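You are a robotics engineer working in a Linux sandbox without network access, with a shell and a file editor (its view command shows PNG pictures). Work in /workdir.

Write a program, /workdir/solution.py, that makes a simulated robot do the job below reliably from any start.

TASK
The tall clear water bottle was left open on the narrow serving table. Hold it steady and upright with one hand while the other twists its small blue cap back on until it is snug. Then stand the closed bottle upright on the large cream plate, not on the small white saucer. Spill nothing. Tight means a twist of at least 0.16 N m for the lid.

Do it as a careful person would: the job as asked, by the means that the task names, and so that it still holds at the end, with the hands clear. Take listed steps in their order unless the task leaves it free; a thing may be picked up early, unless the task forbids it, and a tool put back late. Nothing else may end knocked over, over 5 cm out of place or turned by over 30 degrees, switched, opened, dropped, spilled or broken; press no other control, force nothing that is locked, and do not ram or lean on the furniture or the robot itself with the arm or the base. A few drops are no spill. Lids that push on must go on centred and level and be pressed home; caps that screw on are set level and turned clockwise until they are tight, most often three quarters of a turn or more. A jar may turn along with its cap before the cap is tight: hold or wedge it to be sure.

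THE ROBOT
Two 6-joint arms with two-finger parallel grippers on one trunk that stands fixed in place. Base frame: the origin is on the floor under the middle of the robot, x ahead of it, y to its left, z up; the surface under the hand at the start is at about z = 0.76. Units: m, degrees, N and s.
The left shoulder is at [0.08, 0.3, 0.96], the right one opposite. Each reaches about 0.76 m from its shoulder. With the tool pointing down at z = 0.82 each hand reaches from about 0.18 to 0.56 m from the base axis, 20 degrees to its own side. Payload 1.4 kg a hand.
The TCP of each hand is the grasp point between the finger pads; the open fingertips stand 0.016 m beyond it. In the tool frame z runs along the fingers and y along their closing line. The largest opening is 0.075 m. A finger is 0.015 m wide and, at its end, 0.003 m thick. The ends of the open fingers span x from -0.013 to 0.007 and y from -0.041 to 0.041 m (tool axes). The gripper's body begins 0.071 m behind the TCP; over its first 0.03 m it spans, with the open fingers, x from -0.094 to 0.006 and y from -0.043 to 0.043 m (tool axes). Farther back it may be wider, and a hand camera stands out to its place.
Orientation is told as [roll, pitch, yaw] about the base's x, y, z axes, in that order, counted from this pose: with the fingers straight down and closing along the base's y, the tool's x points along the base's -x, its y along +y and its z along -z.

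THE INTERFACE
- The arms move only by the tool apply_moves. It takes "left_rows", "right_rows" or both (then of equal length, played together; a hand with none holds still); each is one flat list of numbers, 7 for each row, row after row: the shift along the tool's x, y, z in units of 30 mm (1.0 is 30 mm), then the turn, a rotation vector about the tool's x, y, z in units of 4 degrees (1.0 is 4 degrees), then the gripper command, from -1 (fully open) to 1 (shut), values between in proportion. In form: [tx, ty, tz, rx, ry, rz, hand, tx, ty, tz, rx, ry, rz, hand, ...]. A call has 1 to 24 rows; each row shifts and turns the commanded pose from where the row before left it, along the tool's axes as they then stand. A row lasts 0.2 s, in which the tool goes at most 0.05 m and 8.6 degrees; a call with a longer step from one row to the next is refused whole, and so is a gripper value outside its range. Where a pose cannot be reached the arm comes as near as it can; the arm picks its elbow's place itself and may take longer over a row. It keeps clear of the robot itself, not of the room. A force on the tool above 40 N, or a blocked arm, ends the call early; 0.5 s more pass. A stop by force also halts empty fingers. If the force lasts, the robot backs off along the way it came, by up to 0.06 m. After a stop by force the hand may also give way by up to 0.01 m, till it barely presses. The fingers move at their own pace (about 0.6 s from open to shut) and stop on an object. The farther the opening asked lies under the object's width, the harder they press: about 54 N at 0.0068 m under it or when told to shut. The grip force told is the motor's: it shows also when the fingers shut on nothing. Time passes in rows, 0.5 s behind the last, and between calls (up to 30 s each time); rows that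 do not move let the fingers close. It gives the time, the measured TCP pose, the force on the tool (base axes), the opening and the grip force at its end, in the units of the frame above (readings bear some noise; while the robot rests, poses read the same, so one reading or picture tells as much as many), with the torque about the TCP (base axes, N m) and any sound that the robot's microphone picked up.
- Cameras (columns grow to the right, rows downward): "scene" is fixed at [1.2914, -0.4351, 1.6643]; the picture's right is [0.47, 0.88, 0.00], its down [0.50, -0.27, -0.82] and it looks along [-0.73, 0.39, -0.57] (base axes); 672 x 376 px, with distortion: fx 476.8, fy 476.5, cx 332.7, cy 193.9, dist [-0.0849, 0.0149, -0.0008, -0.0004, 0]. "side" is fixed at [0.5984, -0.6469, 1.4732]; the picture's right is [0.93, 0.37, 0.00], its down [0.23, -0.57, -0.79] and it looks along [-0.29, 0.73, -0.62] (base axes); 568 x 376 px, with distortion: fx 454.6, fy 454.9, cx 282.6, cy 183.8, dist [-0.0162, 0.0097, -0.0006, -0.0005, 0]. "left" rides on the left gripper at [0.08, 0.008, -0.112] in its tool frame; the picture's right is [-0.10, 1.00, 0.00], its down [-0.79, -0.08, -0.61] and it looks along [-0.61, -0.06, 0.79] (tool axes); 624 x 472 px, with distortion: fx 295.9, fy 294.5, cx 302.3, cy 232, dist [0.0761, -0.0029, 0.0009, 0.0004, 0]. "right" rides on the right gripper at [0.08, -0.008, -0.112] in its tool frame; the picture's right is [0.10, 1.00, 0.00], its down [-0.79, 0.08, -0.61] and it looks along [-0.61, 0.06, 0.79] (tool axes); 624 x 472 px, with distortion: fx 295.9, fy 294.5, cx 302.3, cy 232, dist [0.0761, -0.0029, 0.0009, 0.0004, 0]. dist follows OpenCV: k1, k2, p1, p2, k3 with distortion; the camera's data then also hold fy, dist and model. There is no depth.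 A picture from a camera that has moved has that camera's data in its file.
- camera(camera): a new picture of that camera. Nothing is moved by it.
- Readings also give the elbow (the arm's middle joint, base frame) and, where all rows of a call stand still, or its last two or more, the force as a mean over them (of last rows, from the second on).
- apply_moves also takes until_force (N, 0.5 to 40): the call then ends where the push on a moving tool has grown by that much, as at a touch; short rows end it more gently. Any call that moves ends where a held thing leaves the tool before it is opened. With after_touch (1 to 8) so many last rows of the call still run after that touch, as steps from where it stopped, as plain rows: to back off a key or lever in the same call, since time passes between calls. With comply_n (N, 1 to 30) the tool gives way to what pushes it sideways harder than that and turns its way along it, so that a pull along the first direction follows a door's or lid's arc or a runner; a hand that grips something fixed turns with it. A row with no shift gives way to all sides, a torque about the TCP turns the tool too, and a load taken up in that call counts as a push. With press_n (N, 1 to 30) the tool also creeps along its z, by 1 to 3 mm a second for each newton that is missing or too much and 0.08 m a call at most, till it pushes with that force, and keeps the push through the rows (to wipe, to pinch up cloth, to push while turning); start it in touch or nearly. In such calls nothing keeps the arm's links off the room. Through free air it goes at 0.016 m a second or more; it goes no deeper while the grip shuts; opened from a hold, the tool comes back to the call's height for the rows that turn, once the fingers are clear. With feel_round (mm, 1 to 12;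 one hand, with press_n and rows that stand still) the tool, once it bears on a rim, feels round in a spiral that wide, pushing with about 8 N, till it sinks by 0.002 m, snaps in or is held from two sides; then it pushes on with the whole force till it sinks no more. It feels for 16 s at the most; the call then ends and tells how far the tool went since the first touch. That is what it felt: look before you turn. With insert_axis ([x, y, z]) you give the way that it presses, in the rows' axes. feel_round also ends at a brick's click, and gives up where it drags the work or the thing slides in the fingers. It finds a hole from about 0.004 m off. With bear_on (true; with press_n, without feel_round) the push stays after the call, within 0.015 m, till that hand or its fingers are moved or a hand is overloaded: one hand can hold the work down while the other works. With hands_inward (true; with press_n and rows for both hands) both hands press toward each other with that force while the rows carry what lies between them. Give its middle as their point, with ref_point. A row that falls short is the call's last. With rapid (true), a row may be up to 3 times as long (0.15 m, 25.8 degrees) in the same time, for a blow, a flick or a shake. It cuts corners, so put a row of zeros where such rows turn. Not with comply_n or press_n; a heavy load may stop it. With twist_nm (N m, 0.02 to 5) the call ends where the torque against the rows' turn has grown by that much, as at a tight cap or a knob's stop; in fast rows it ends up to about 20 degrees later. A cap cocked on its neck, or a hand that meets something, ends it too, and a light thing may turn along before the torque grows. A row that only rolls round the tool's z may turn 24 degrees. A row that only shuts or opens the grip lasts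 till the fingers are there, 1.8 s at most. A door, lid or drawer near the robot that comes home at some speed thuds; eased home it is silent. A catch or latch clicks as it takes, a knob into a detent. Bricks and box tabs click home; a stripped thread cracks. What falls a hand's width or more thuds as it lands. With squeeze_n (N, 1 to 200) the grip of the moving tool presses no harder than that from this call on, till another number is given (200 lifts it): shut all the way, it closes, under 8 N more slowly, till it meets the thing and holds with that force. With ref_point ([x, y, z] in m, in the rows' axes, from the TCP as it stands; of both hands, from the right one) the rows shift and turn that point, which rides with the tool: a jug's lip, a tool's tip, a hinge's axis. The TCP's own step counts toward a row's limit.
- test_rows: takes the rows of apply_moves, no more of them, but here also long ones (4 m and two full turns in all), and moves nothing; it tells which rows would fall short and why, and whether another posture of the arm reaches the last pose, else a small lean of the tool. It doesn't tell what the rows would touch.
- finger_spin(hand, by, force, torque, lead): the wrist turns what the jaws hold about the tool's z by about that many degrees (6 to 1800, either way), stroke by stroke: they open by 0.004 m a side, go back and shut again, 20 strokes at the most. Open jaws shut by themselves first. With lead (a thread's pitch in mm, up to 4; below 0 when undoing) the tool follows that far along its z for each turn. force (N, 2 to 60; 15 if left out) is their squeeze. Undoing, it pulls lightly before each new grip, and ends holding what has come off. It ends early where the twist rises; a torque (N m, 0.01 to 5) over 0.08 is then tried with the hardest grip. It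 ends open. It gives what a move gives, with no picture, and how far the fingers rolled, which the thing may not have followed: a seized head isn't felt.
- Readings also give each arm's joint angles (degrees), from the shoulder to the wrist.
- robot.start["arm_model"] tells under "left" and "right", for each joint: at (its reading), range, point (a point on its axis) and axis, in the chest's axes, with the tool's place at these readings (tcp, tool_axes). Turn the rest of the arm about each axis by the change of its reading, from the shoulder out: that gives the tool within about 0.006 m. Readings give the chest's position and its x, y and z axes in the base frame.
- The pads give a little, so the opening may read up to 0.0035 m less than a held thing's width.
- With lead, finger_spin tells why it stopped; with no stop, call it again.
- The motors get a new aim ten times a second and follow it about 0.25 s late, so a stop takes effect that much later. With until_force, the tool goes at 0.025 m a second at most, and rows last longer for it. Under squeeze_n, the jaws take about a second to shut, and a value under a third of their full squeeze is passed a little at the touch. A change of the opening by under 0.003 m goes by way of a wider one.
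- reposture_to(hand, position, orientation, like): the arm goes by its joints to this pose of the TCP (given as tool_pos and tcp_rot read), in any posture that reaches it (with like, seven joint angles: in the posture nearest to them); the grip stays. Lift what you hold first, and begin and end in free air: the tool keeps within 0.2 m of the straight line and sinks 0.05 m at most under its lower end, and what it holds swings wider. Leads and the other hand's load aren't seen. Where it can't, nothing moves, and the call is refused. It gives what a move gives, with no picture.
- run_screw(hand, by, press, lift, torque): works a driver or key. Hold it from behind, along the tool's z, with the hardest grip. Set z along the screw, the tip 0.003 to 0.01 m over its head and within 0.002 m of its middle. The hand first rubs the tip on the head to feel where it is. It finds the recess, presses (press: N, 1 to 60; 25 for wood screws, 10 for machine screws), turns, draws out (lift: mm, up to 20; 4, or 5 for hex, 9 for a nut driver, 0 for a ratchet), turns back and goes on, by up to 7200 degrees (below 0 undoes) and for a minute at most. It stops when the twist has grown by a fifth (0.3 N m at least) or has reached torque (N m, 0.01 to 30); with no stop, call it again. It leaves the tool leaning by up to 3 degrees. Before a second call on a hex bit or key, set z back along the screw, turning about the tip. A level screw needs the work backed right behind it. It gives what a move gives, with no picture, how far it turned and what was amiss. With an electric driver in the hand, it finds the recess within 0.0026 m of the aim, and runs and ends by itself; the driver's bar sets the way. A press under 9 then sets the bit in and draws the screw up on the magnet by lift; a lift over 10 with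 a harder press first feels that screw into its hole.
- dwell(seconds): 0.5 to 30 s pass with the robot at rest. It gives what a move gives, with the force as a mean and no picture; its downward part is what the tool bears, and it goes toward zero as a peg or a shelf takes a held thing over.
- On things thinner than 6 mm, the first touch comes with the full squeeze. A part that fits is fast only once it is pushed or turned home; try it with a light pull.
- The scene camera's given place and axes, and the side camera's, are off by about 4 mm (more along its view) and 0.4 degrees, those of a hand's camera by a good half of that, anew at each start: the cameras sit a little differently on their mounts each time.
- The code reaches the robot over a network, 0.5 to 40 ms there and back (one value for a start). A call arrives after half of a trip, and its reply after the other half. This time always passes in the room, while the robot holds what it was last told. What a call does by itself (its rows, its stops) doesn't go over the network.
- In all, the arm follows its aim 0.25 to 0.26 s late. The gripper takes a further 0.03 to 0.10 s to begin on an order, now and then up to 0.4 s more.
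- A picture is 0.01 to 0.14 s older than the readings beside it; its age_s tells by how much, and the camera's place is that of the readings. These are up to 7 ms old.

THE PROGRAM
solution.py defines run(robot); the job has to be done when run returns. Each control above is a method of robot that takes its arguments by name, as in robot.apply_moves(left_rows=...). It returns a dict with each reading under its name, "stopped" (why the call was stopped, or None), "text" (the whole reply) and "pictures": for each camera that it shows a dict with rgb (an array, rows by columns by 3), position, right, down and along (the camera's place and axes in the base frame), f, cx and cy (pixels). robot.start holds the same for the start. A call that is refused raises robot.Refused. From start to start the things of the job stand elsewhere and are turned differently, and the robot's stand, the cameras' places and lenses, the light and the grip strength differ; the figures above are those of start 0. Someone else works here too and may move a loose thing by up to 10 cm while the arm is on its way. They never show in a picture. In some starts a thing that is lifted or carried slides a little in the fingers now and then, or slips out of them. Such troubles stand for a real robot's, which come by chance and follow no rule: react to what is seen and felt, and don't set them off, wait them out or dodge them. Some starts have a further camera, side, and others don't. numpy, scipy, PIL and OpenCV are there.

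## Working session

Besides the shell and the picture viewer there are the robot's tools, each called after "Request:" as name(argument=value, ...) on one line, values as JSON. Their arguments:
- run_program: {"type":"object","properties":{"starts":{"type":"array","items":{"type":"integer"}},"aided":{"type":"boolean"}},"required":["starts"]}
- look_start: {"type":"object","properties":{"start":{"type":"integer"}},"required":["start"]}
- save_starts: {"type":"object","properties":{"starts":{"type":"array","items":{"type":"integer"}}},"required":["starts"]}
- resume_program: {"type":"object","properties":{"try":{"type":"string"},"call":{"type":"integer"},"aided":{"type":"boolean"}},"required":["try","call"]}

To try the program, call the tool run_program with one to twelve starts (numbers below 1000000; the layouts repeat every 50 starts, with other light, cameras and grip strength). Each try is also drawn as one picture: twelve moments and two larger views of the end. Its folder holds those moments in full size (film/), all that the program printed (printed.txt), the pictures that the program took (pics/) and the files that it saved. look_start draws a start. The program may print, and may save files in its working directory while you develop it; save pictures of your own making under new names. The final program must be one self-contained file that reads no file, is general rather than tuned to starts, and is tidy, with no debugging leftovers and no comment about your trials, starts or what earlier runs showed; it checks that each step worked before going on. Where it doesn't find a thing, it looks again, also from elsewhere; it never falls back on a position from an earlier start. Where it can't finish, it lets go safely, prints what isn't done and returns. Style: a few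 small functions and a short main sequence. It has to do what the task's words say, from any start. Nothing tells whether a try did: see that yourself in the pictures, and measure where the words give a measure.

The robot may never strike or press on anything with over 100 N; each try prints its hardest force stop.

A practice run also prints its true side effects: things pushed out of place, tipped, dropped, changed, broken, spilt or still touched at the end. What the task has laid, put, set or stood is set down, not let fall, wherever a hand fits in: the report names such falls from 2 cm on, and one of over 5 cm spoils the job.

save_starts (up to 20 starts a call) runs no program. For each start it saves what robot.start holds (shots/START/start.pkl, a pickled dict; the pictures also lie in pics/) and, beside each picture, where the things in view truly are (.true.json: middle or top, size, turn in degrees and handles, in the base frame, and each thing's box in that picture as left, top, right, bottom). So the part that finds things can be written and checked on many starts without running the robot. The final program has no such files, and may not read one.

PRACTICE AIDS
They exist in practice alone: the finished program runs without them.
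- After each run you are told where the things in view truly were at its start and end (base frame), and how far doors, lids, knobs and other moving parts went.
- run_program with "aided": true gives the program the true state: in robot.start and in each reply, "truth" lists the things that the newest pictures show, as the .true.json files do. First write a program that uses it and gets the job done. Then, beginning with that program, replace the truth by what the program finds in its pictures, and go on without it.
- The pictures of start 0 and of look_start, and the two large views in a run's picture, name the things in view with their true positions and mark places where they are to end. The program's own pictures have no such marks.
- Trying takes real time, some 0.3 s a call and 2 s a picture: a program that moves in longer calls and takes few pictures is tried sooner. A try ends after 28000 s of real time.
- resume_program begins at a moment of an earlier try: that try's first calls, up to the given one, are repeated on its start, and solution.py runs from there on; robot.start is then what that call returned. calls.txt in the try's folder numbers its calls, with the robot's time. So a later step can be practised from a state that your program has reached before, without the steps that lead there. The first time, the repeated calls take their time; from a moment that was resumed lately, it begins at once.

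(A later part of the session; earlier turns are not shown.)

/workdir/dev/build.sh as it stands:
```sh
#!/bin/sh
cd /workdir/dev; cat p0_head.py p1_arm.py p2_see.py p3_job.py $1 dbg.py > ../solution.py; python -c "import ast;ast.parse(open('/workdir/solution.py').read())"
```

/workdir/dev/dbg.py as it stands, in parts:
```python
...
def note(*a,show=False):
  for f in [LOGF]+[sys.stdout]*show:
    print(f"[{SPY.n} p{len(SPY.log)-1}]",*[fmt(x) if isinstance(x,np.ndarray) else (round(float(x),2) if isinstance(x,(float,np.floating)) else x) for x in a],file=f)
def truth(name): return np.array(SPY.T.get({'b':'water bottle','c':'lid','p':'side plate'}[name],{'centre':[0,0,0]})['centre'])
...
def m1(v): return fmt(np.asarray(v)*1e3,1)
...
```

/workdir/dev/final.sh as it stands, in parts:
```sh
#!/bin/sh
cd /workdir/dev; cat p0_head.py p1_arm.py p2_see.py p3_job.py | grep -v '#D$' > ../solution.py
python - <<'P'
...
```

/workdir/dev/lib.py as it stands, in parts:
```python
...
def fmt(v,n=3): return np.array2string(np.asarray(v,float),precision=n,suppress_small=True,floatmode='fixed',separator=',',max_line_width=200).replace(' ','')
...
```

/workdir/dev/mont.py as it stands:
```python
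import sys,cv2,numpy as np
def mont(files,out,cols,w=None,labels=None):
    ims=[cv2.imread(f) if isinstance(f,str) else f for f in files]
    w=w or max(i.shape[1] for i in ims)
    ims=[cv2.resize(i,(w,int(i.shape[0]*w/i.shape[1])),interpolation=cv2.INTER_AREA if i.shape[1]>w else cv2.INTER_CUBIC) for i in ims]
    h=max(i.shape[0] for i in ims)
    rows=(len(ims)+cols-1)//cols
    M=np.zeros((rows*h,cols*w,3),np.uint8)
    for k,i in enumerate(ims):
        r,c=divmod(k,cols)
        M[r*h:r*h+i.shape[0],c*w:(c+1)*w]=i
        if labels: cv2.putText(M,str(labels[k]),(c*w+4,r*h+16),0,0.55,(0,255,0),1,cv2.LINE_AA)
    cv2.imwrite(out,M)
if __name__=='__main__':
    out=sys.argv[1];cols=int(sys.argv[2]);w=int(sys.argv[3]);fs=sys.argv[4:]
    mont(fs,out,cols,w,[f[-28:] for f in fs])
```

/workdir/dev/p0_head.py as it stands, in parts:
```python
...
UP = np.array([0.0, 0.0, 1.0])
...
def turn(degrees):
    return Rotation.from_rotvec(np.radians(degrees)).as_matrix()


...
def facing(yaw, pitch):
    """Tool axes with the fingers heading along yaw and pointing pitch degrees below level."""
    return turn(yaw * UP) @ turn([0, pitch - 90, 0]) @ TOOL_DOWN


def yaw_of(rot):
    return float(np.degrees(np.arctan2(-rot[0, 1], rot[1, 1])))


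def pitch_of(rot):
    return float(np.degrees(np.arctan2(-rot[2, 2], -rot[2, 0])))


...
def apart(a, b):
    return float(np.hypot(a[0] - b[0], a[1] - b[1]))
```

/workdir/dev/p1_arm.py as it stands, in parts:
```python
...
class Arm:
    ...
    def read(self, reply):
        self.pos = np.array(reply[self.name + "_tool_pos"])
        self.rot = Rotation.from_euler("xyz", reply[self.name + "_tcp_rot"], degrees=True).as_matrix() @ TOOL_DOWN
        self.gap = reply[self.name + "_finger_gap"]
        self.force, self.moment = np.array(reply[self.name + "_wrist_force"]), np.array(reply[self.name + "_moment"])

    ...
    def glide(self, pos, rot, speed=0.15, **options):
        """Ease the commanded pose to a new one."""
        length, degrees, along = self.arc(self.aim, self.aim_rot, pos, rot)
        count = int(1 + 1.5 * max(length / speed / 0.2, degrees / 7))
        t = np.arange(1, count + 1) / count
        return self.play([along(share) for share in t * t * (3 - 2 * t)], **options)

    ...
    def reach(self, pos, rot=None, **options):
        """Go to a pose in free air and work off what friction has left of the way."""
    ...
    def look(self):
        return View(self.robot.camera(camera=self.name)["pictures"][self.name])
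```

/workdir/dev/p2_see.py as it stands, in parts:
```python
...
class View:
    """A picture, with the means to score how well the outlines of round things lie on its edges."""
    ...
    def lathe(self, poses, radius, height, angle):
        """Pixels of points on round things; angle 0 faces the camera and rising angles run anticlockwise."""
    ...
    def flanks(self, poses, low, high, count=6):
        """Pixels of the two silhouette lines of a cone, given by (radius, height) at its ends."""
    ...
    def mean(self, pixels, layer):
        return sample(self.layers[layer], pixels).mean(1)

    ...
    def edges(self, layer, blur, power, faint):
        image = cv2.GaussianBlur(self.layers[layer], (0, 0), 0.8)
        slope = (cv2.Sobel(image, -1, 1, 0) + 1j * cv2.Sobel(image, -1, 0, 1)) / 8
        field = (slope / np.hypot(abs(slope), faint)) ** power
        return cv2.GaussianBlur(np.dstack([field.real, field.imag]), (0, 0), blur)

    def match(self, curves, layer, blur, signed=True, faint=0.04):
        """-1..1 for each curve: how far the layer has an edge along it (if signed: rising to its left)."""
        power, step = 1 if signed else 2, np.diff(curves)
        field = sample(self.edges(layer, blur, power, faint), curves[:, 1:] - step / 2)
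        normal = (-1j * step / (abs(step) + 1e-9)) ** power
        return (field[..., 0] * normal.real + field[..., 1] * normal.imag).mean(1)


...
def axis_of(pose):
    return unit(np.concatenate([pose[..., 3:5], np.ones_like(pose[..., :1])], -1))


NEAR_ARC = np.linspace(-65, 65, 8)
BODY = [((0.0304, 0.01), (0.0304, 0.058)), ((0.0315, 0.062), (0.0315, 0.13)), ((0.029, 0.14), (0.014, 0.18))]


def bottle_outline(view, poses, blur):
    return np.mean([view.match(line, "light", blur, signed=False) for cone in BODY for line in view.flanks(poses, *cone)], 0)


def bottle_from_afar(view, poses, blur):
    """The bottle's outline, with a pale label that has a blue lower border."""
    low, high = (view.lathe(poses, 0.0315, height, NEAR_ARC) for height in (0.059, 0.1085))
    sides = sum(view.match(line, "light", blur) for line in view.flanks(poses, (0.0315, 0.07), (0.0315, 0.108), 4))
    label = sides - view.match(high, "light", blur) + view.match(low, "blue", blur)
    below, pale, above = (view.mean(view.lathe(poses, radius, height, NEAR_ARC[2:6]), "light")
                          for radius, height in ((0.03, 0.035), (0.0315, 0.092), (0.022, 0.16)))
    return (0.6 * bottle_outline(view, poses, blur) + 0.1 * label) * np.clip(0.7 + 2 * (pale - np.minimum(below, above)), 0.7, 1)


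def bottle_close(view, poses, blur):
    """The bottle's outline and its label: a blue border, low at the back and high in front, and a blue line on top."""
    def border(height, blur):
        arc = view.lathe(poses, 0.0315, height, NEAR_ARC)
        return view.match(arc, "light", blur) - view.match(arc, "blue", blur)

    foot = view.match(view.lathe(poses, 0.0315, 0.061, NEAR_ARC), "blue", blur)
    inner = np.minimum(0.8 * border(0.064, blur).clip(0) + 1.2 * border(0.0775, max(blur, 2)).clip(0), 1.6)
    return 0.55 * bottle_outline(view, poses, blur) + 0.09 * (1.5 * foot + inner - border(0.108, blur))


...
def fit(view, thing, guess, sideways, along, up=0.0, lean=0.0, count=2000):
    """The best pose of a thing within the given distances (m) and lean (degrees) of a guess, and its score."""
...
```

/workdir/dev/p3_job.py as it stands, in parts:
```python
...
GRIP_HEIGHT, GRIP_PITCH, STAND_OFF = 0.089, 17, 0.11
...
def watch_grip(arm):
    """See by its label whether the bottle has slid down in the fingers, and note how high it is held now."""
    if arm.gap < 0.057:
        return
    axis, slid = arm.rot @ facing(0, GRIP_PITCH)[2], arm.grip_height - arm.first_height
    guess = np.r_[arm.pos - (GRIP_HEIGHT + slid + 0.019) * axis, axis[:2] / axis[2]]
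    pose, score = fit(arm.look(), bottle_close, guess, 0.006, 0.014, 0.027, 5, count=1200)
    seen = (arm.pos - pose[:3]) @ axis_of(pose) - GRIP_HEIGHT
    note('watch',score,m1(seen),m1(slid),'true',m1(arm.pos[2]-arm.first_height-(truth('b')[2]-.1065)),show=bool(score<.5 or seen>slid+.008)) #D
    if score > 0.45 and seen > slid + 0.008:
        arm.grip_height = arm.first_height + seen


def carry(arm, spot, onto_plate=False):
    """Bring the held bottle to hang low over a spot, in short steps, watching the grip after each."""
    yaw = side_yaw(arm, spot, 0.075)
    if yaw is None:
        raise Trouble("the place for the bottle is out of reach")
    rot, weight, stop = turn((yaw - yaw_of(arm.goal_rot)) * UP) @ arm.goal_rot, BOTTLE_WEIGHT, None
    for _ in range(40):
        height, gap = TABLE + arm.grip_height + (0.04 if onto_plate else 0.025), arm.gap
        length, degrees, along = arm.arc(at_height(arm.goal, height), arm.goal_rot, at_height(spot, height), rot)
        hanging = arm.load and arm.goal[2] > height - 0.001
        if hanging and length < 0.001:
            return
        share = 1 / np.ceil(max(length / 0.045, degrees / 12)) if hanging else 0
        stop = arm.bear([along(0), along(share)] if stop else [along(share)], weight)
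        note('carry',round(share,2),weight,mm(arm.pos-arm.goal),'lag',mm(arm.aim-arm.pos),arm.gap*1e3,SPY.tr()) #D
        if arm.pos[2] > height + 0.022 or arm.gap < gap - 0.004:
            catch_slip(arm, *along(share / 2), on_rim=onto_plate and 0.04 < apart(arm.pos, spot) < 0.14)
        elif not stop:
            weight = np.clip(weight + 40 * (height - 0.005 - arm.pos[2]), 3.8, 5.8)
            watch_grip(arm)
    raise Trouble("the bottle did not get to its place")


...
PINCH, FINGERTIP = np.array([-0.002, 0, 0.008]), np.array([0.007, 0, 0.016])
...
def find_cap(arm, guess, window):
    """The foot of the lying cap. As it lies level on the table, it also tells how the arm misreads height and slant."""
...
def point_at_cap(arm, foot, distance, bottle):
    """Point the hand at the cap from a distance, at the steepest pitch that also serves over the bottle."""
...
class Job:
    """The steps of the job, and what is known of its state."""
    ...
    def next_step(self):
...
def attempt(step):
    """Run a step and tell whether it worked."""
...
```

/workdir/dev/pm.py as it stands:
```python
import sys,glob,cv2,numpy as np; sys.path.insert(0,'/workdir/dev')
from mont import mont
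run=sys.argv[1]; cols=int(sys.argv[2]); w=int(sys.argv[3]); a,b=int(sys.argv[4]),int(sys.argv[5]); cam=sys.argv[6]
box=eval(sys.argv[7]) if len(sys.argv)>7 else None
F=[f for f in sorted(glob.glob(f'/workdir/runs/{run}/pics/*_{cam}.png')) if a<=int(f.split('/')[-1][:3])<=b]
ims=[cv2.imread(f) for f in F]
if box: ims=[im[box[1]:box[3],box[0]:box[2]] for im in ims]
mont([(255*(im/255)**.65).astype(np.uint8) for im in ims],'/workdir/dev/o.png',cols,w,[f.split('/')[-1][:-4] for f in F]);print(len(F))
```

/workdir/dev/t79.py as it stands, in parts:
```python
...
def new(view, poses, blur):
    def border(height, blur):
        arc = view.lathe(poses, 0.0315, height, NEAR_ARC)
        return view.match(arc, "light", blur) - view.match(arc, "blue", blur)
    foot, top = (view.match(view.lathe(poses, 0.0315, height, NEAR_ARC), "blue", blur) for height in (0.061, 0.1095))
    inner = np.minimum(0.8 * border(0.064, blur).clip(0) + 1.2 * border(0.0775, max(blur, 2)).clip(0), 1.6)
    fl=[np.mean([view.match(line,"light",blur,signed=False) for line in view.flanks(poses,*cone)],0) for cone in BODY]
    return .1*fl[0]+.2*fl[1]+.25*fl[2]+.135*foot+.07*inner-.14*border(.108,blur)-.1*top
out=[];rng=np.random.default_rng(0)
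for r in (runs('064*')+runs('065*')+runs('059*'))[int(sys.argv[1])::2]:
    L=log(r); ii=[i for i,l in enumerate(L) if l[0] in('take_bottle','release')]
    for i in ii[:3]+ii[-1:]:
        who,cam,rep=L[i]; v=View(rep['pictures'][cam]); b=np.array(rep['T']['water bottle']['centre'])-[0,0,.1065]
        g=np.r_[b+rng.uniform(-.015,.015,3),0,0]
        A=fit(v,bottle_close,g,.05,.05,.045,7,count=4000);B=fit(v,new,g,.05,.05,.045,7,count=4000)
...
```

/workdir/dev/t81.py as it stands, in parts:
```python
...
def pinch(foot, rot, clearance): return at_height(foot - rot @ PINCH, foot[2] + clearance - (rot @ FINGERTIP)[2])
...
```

```bash
cd /workdir/dev; python - <<'P'
import re
s=open('p2_see.py').read()
s=s.replace('''def bottle_outline(view, poses, blur):
    return np.mean([view.match(line, "light", blur, signed=False) for cone in BODY for line in view.flanks(poses, *cone)], 0)
''','''def bottle_outline(view, poses, blur, weights):
    return sum(weight / 2 * view.match(line, "light", blur, signed=False)
               for weight, cone in zip(weights, BODY) for line in view.flanks(poses, *cone))
''')
s=s.replace('''    return (0.6 * bottle_outline(view, poses, blur) + 0.1 * label) * np.clip(0.7 + 2 * (pale - np.minimum(below, above)), 0.7, 1)
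''','''    contrast = np.clip(0.7 + 2 * (pale - np.minimum(below, above)), 0.7, 1)
    return (bottle_outline(view, poses, blur, (0.2, 0.2, 0.2)) + 0.1 * label) * contrast
''')
s=s.replace('''    foot = view.match(view.lathe(poses, 0.0315, 0.061, NEAR_ARC), "blue", blur)
    inner = np.minimum(0.8 * border(0.064, blur).clip(0) + 1.2 * border(0.0775, max(blur, 2)).clip(0), 1.6)
    return 0.55 * bottle_outline(view, poses, blur) + 0.09 * (1.5 * foot + inner - border(0.108, blur))
''','''    foot, top = (view.match(view.lathe(poses, 0.0315, height, NEAR_ARC), "blue", blur) for height in (0.061, 0.1095))
    inner = np.minimum(0.8 * border(0.064, blur).clip(0) + 1.2 * border(0.0775, max(blur, 2)).clip(0), 1.6)
    label = 0.135 * foot + 0.07 * inner - 0.14 * border(LABEL_TOP, blur) - 0.1 * top
    return bottle_outline(view, poses, blur, (0.1, 0.2, 0.25)) + label


def bottle_held(view, poses, blur):
    """The same; the pose is that of the label's top."""
    return bottle_close(view, poses - LABEL_TOP * axis_of(poses) @ np.eye(3, 5), blur)
''')
s=s.replace('NEAR_ARC = np.linspace(-65, 65, 8)\n','NEAR_ARC, LABEL_TOP = np.linspace(-65, 65, 8), 0.108\n')
open('p2_see.py','w').write(s)
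s=open('p3_job.py').read()
old=s[s.index('    axis, slid = arm.rot @ facing(0, GRIP_PITCH)[2]'):s.index('def carry(')]
new='''    axis, slid = arm.rot @ facing(0, GRIP_PITCH)[2], arm.grip_height - arm.first_height
    label = arm.pos - 0.005 * arm.rot[:, 2] + (LABEL_TOP - GRIP_HEIGHT - 0.026 - min(slid, 0.02)) * axis
    pose, score = fit(arm.look(), bottle_held, np.r_[label, axis[:2] / axis[2]], 0.006, 0.014, 0.03, 8, count=1500)
    seen = (arm.pos - pose[:3]) @ axis_of(pose) + LABEL_TOP - GRIP_HEIGHT
    note('watch',score,m1(seen),m1(slid),'true',m1(arm.pos[2]-arm.first_height-(truth('b')[2]-.1065)),show=bool(score<.55 or seen>slid+.008)) #D
    if score > 0.55 and seen > slid + 0.008:
        arm.grip_height = arm.first_height + seen


'''
s=s.replace(old,new)
open('p3_job.py','w').write(s)
P
cat > t85.py <<'P'
from lib import *
D=pickle.load(open('watch.pkl','rb'))
GH=.089
rows=[]
for d in D[int(sys.argv[1])::2]:
    if d['run'][:3]=='066': d['true']=51.
    if d['true']<8 and hash(d['p'])%6: continue
    v=View(d['pic']); axis=d['rot']@facing(0,17)[2]; gh=.089 if d['run'][:3]>='061' else .095
    label=d['pos']-.005*d['rot'][:,2]+(.108-gh-.026)*axis
    pose,score=fit(v,bottle_held,np.r_[label,axis[:2]/axis[2]],.006,.014,.03,8,count=1500)
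    seen=1e3*((d['pos']-pose[:3])@axis_of(pose)+.108-gh)
    rows.append((d['true'],seen,score)); View.edges.cache_clear()
    if d['true']>8 or abs(seen-d['true'])>6 or score<.6: print(d['run'],d['p'],fmt([d['true'],seen,score],2),flush=True)
r=np.array(rows); print(len(r),np.percentile(r[:,1]-r[:,0],[0,5,50,95,100]))
P
(timeout 500 python t85.py 0 > a.txt &  timeout 500 python t85.py 1 > b.txt; wait); cat a.txt b.txt
```

```text
060_start478 24 [0.80,4.65,0.51]
061_start99 47 [8.10,14.63,0.83]
061_start99 120 [19.50,28.67,0.81]
061_start403 13 [39.60,36.86,0.89]
061_start403 17 [43.00,37.37,0.89]
061_start463 52 [33.20,37.75,0.78]
061_start463 56 [34.10,36.29,0.88]
061_start463 64 [36.40,38.77,0.93]
061_start478 23 [9.60,8.61,0.67]
061_start478 26 [16.60,13.89,0.77]
062_start249 65 [9.80,16.78,0.81]
062_start403 15 [39.20,34.08,0.89]
062_start463 116 [11.70,12.06,0.89]
064_start99 69 [11.40,10.62,0.84]
064_start424 15 [34.80,31.16,0.86]
064_start478 19 [40.70,36.05,0.81]
064_start478 23 [42.20,36.41,0.93]
065_start96 15 [39.90,36.85,0.72]
065_start96 59 [11.00,7.85,0.64]
065_start403 12 [36.30,33.03,0.86]
065_start403 16 [37.70,32.84,0.89]
065_start463 58 [38.10,37.09,0.82]
065_start463 62 [38.40,36.64,0.90]
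067_start3213 54 [36.80,34.66,0.84]
067_start3213 58 [39.80,36.47,0.91]
050_start252 54 [9.50,9.49,0.84]
050_start346 55 [18.30,15.41,0.93]
050_start346 58 [24.70,21.87,0.92]
054_start266 23 [11.50,7.76,0.81]
054_start275 13 [46.60,40.63,0.83]
054_start276 55 [10.40,2.77,0.81]
056_start96 77 [10.00,7.68,0.82]
057_start96 54 [11.40,9.14,0.70]
057_start96 57 [18.40,15.15,0.76]
057_start403 13 [44.50,37.06,0.89]
057_start403 17 [47.40,36.98,0.91]
057_start446 47 [11.30,8.61,0.82]
057_start446 55 [12.00,8.30,0.95]
057_start446 59 [12.90,8.42,0.90]
057_start449 29 [10.80,11.82,0.81]
057_start449 81 [11.00,9.92,0.79]
059_start428 18 [1.60,-6.49,0.70]
059_start429 13 [35.50,32.37,0.85]
059_start429 17 [36.50,33.20,0.90]
059_start430 42 [10.50,5.84,0.75]
059_start430 46 [8.70,7.69,0.78]
066_start3213 361 [51.00,53.04,0.61]
066_start3213 369 [51.00,51.56,0.63]
066_start3213 378 [51.00,50.99,0.72]
066_start3213 386 [51.00,51.11,0.76]
64 [-10.42405585  -7.22255589  -2.29169017   4.44724565   9.17135718]
060_start478 18 [2.20,3.82,0.46]
061_start99 46 [9.20,15.07,0.86]
061_start99 118 [16.90,25.25,0.73]
061_start99 122 [19.60,29.39,0.85]
061_start403 15 [42.60,36.91,0.92]
061_start463 54 [33.30,36.74,0.74]
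061_start463 62 [36.10,38.52,0.93]
061_start463 66 [37.60,40.26,0.94]
061_start478 21 [10.20,8.75,0.73]
061_start478 24 [15.10,14.13,0.78]
062_start249 16 [10.10,16.43,0.72]
062_start249 63 [9.90,17.14,0.80]
062_start403 13 [36.60,33.93,0.88]
062_start403 17 [41.80,36.08,0.89]
062_start463 117 [12.40,12.75,0.89]
064_start424 13 [33.50,31.34,0.81]
064_start463 13 [42.20,39.30,0.95]
064_start478 21 [42.00,35.66,0.88]
065_start96 13 [40.60,37.85,0.70]
065_start96 17 [43.30,41.53,0.83]
065_start96 61 [11.60,6.51,0.73]
065_start259 48 [3.30,9.87,0.46]
065_start403 14 [38.10,32.69,0.89]
065_start463 60 [37.80,37.66,0.76]
067_start3213 56 [36.90,34.98,0.79]
050_start251 13 [36.70,33.25,0.92]
050_start313 13 [8.60,0.38,0.81]
050_start346 54 [11.20,8.86,0.90]
050_start346 56 [24.80,21.88,0.94]
050_start346 60 [25.20,21.75,0.94]
054_start266 21 [10.60,9.32,0.77]
054_start266 24 [13.40,11.20,0.86]
054_start275 11 [45.40,40.80,0.82]
054_start275 15 [47.40,41.19,0.86]
056_start96 79 [10.10,7.68,0.84]
057_start96 55 [15.20,11.99,0.76]
057_start96 59 [19.70,14.79,0.80]
057_start403 15 [46.70,37.24,0.90]
057_start403 18 [48.10,37.46,0.93]
057_start446 45 [9.60,6.51,0.85]
057_start446 49 [11.20,8.46,0.91]
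057_start446 57 [12.50,8.12,0.94]
057_start449 83 [10.80,11.52,0.78]
059_start429 15 [35.10,32.43,0.92]
059_start430 44 [10.00,8.17,0.79]
066_start3213 357 [51.00,51.38,0.72]
066_start3213 365 [51.00,51.53,0.72]
066_start3213 374 [51.00,50.91,0.71]
066_start3213 382 [51.00,50.97,0.80]
066_start3213 390 [51.00,51.92,0.66]
64 [-10.64268879  -6.31779687  -2.16628091   6.53194277   9.79435496]
```

```bash
cd /workdir/dev; python pm.py 066_start3603 8 240 100 345 right "(205,110,405,290)"
```

```text
47
```

View /workdir/dev/o.png

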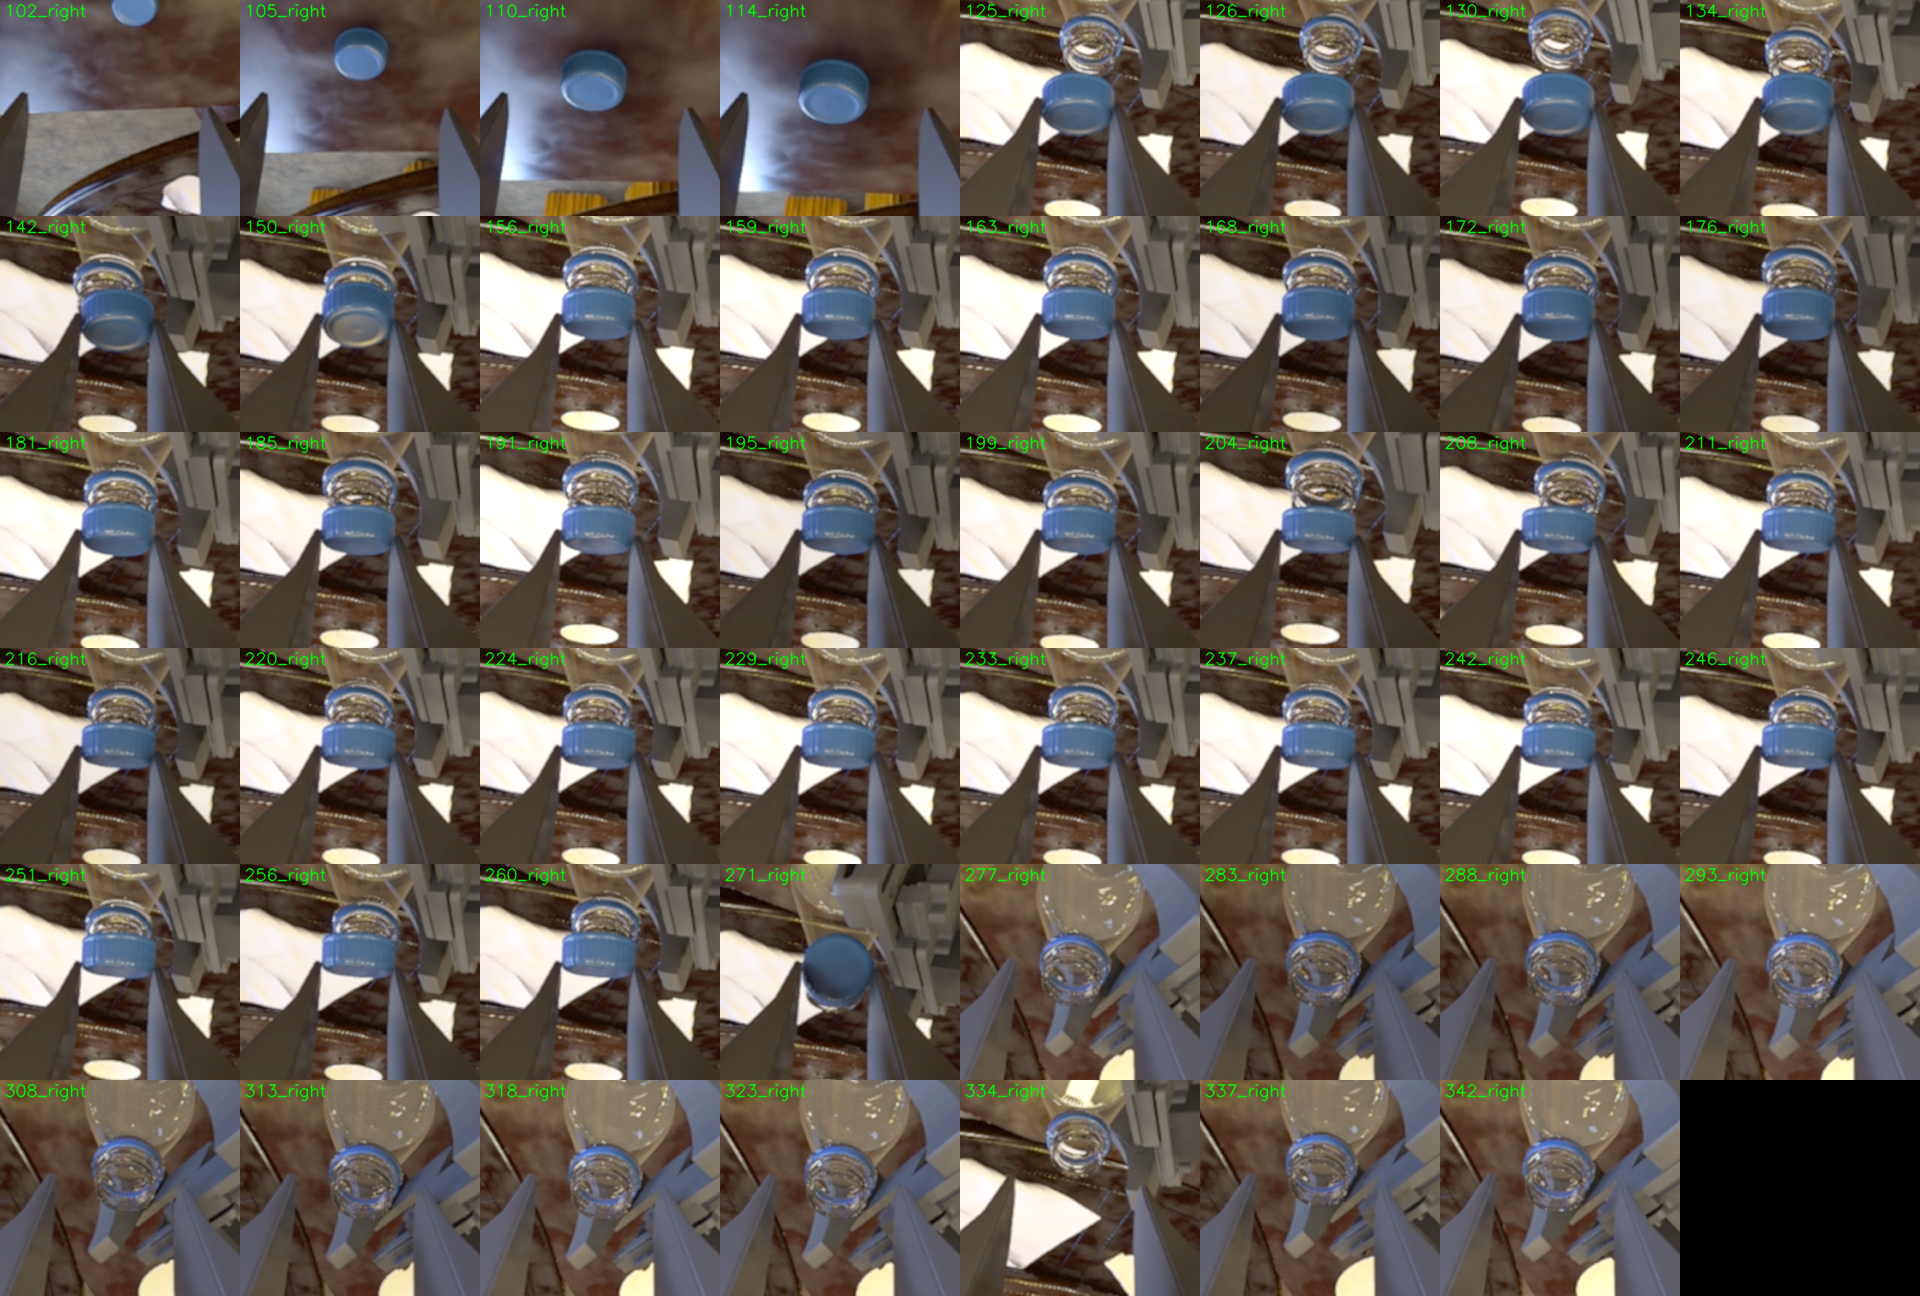

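```bash
cd /workdir/dev; cat > x_depth.py <<'P'

def take_cap(arm, foot, bottle):
    point_at_cap(arm, foot, 0.08, bottle)
    foot, rot = find_cap(arm, foot, 0.04), arm.goal_rot
    for clearance in (0.027, 0.016, 0.016, 0.016):
        arm.reach(pinch(foot, rot, clearance), speed=0.1)
        before, foot = foot, find_cap(arm, foot, 0.02)
        if clearance < 0.02 and np.linalg.norm(foot - before) < 0.005:
            break
    ax=turn(yaw_of(rot)*UP)
    for rep in range(2):
        arm.reach(pinch(foot, rot, 0.003), speed=0.04)
        a0=arm.aim; out=[]
        for k in range(8):
            tip=arm.pos+arm.rot@FINGERTIP-(pinch(foot,rot,0)+rot@FINGERTIP)
            out.append(f"{m1(tip@ax)}F{arm.force[2]:.0f}p{pitch_of(arm.rot)-pitch_of(rot):.1f}")
            if k<7 and arm.glide(arm.aim - 0.003 * UP, arm.aim_rot, speed=0.025): break
        note('DEPTH',round(pitch_of(rot)),round(apart(foot,arm.base),2),' '.join(out),show=True)
        arm.look()
        arm.glide(a0,arm.aim_rot,speed=0.04)
        tip=arm.pos+arm.rot@FINGERTIP-(pinch(foot,rot,0)+rot@FINGERTIP); note('  back',m1(tip@ax),show=True)
        arm.reach(pinch(foot, rot, 0.016), speed=0.1)
        f2=find_cap(arm, foot, 0.02); note('  refit',m1((f2-foot)@ax),show=True); foot=f2
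    raise SystemExit
_att=attempt
def run(robot):
    job=Job(robot)
    try:
        for _ in range(8):
            if not attempt(job.next_step()): attempt(job.back_off)
    except SystemExit: pass
P
./build.sh x_depth.py
```

```text
(no output)
```

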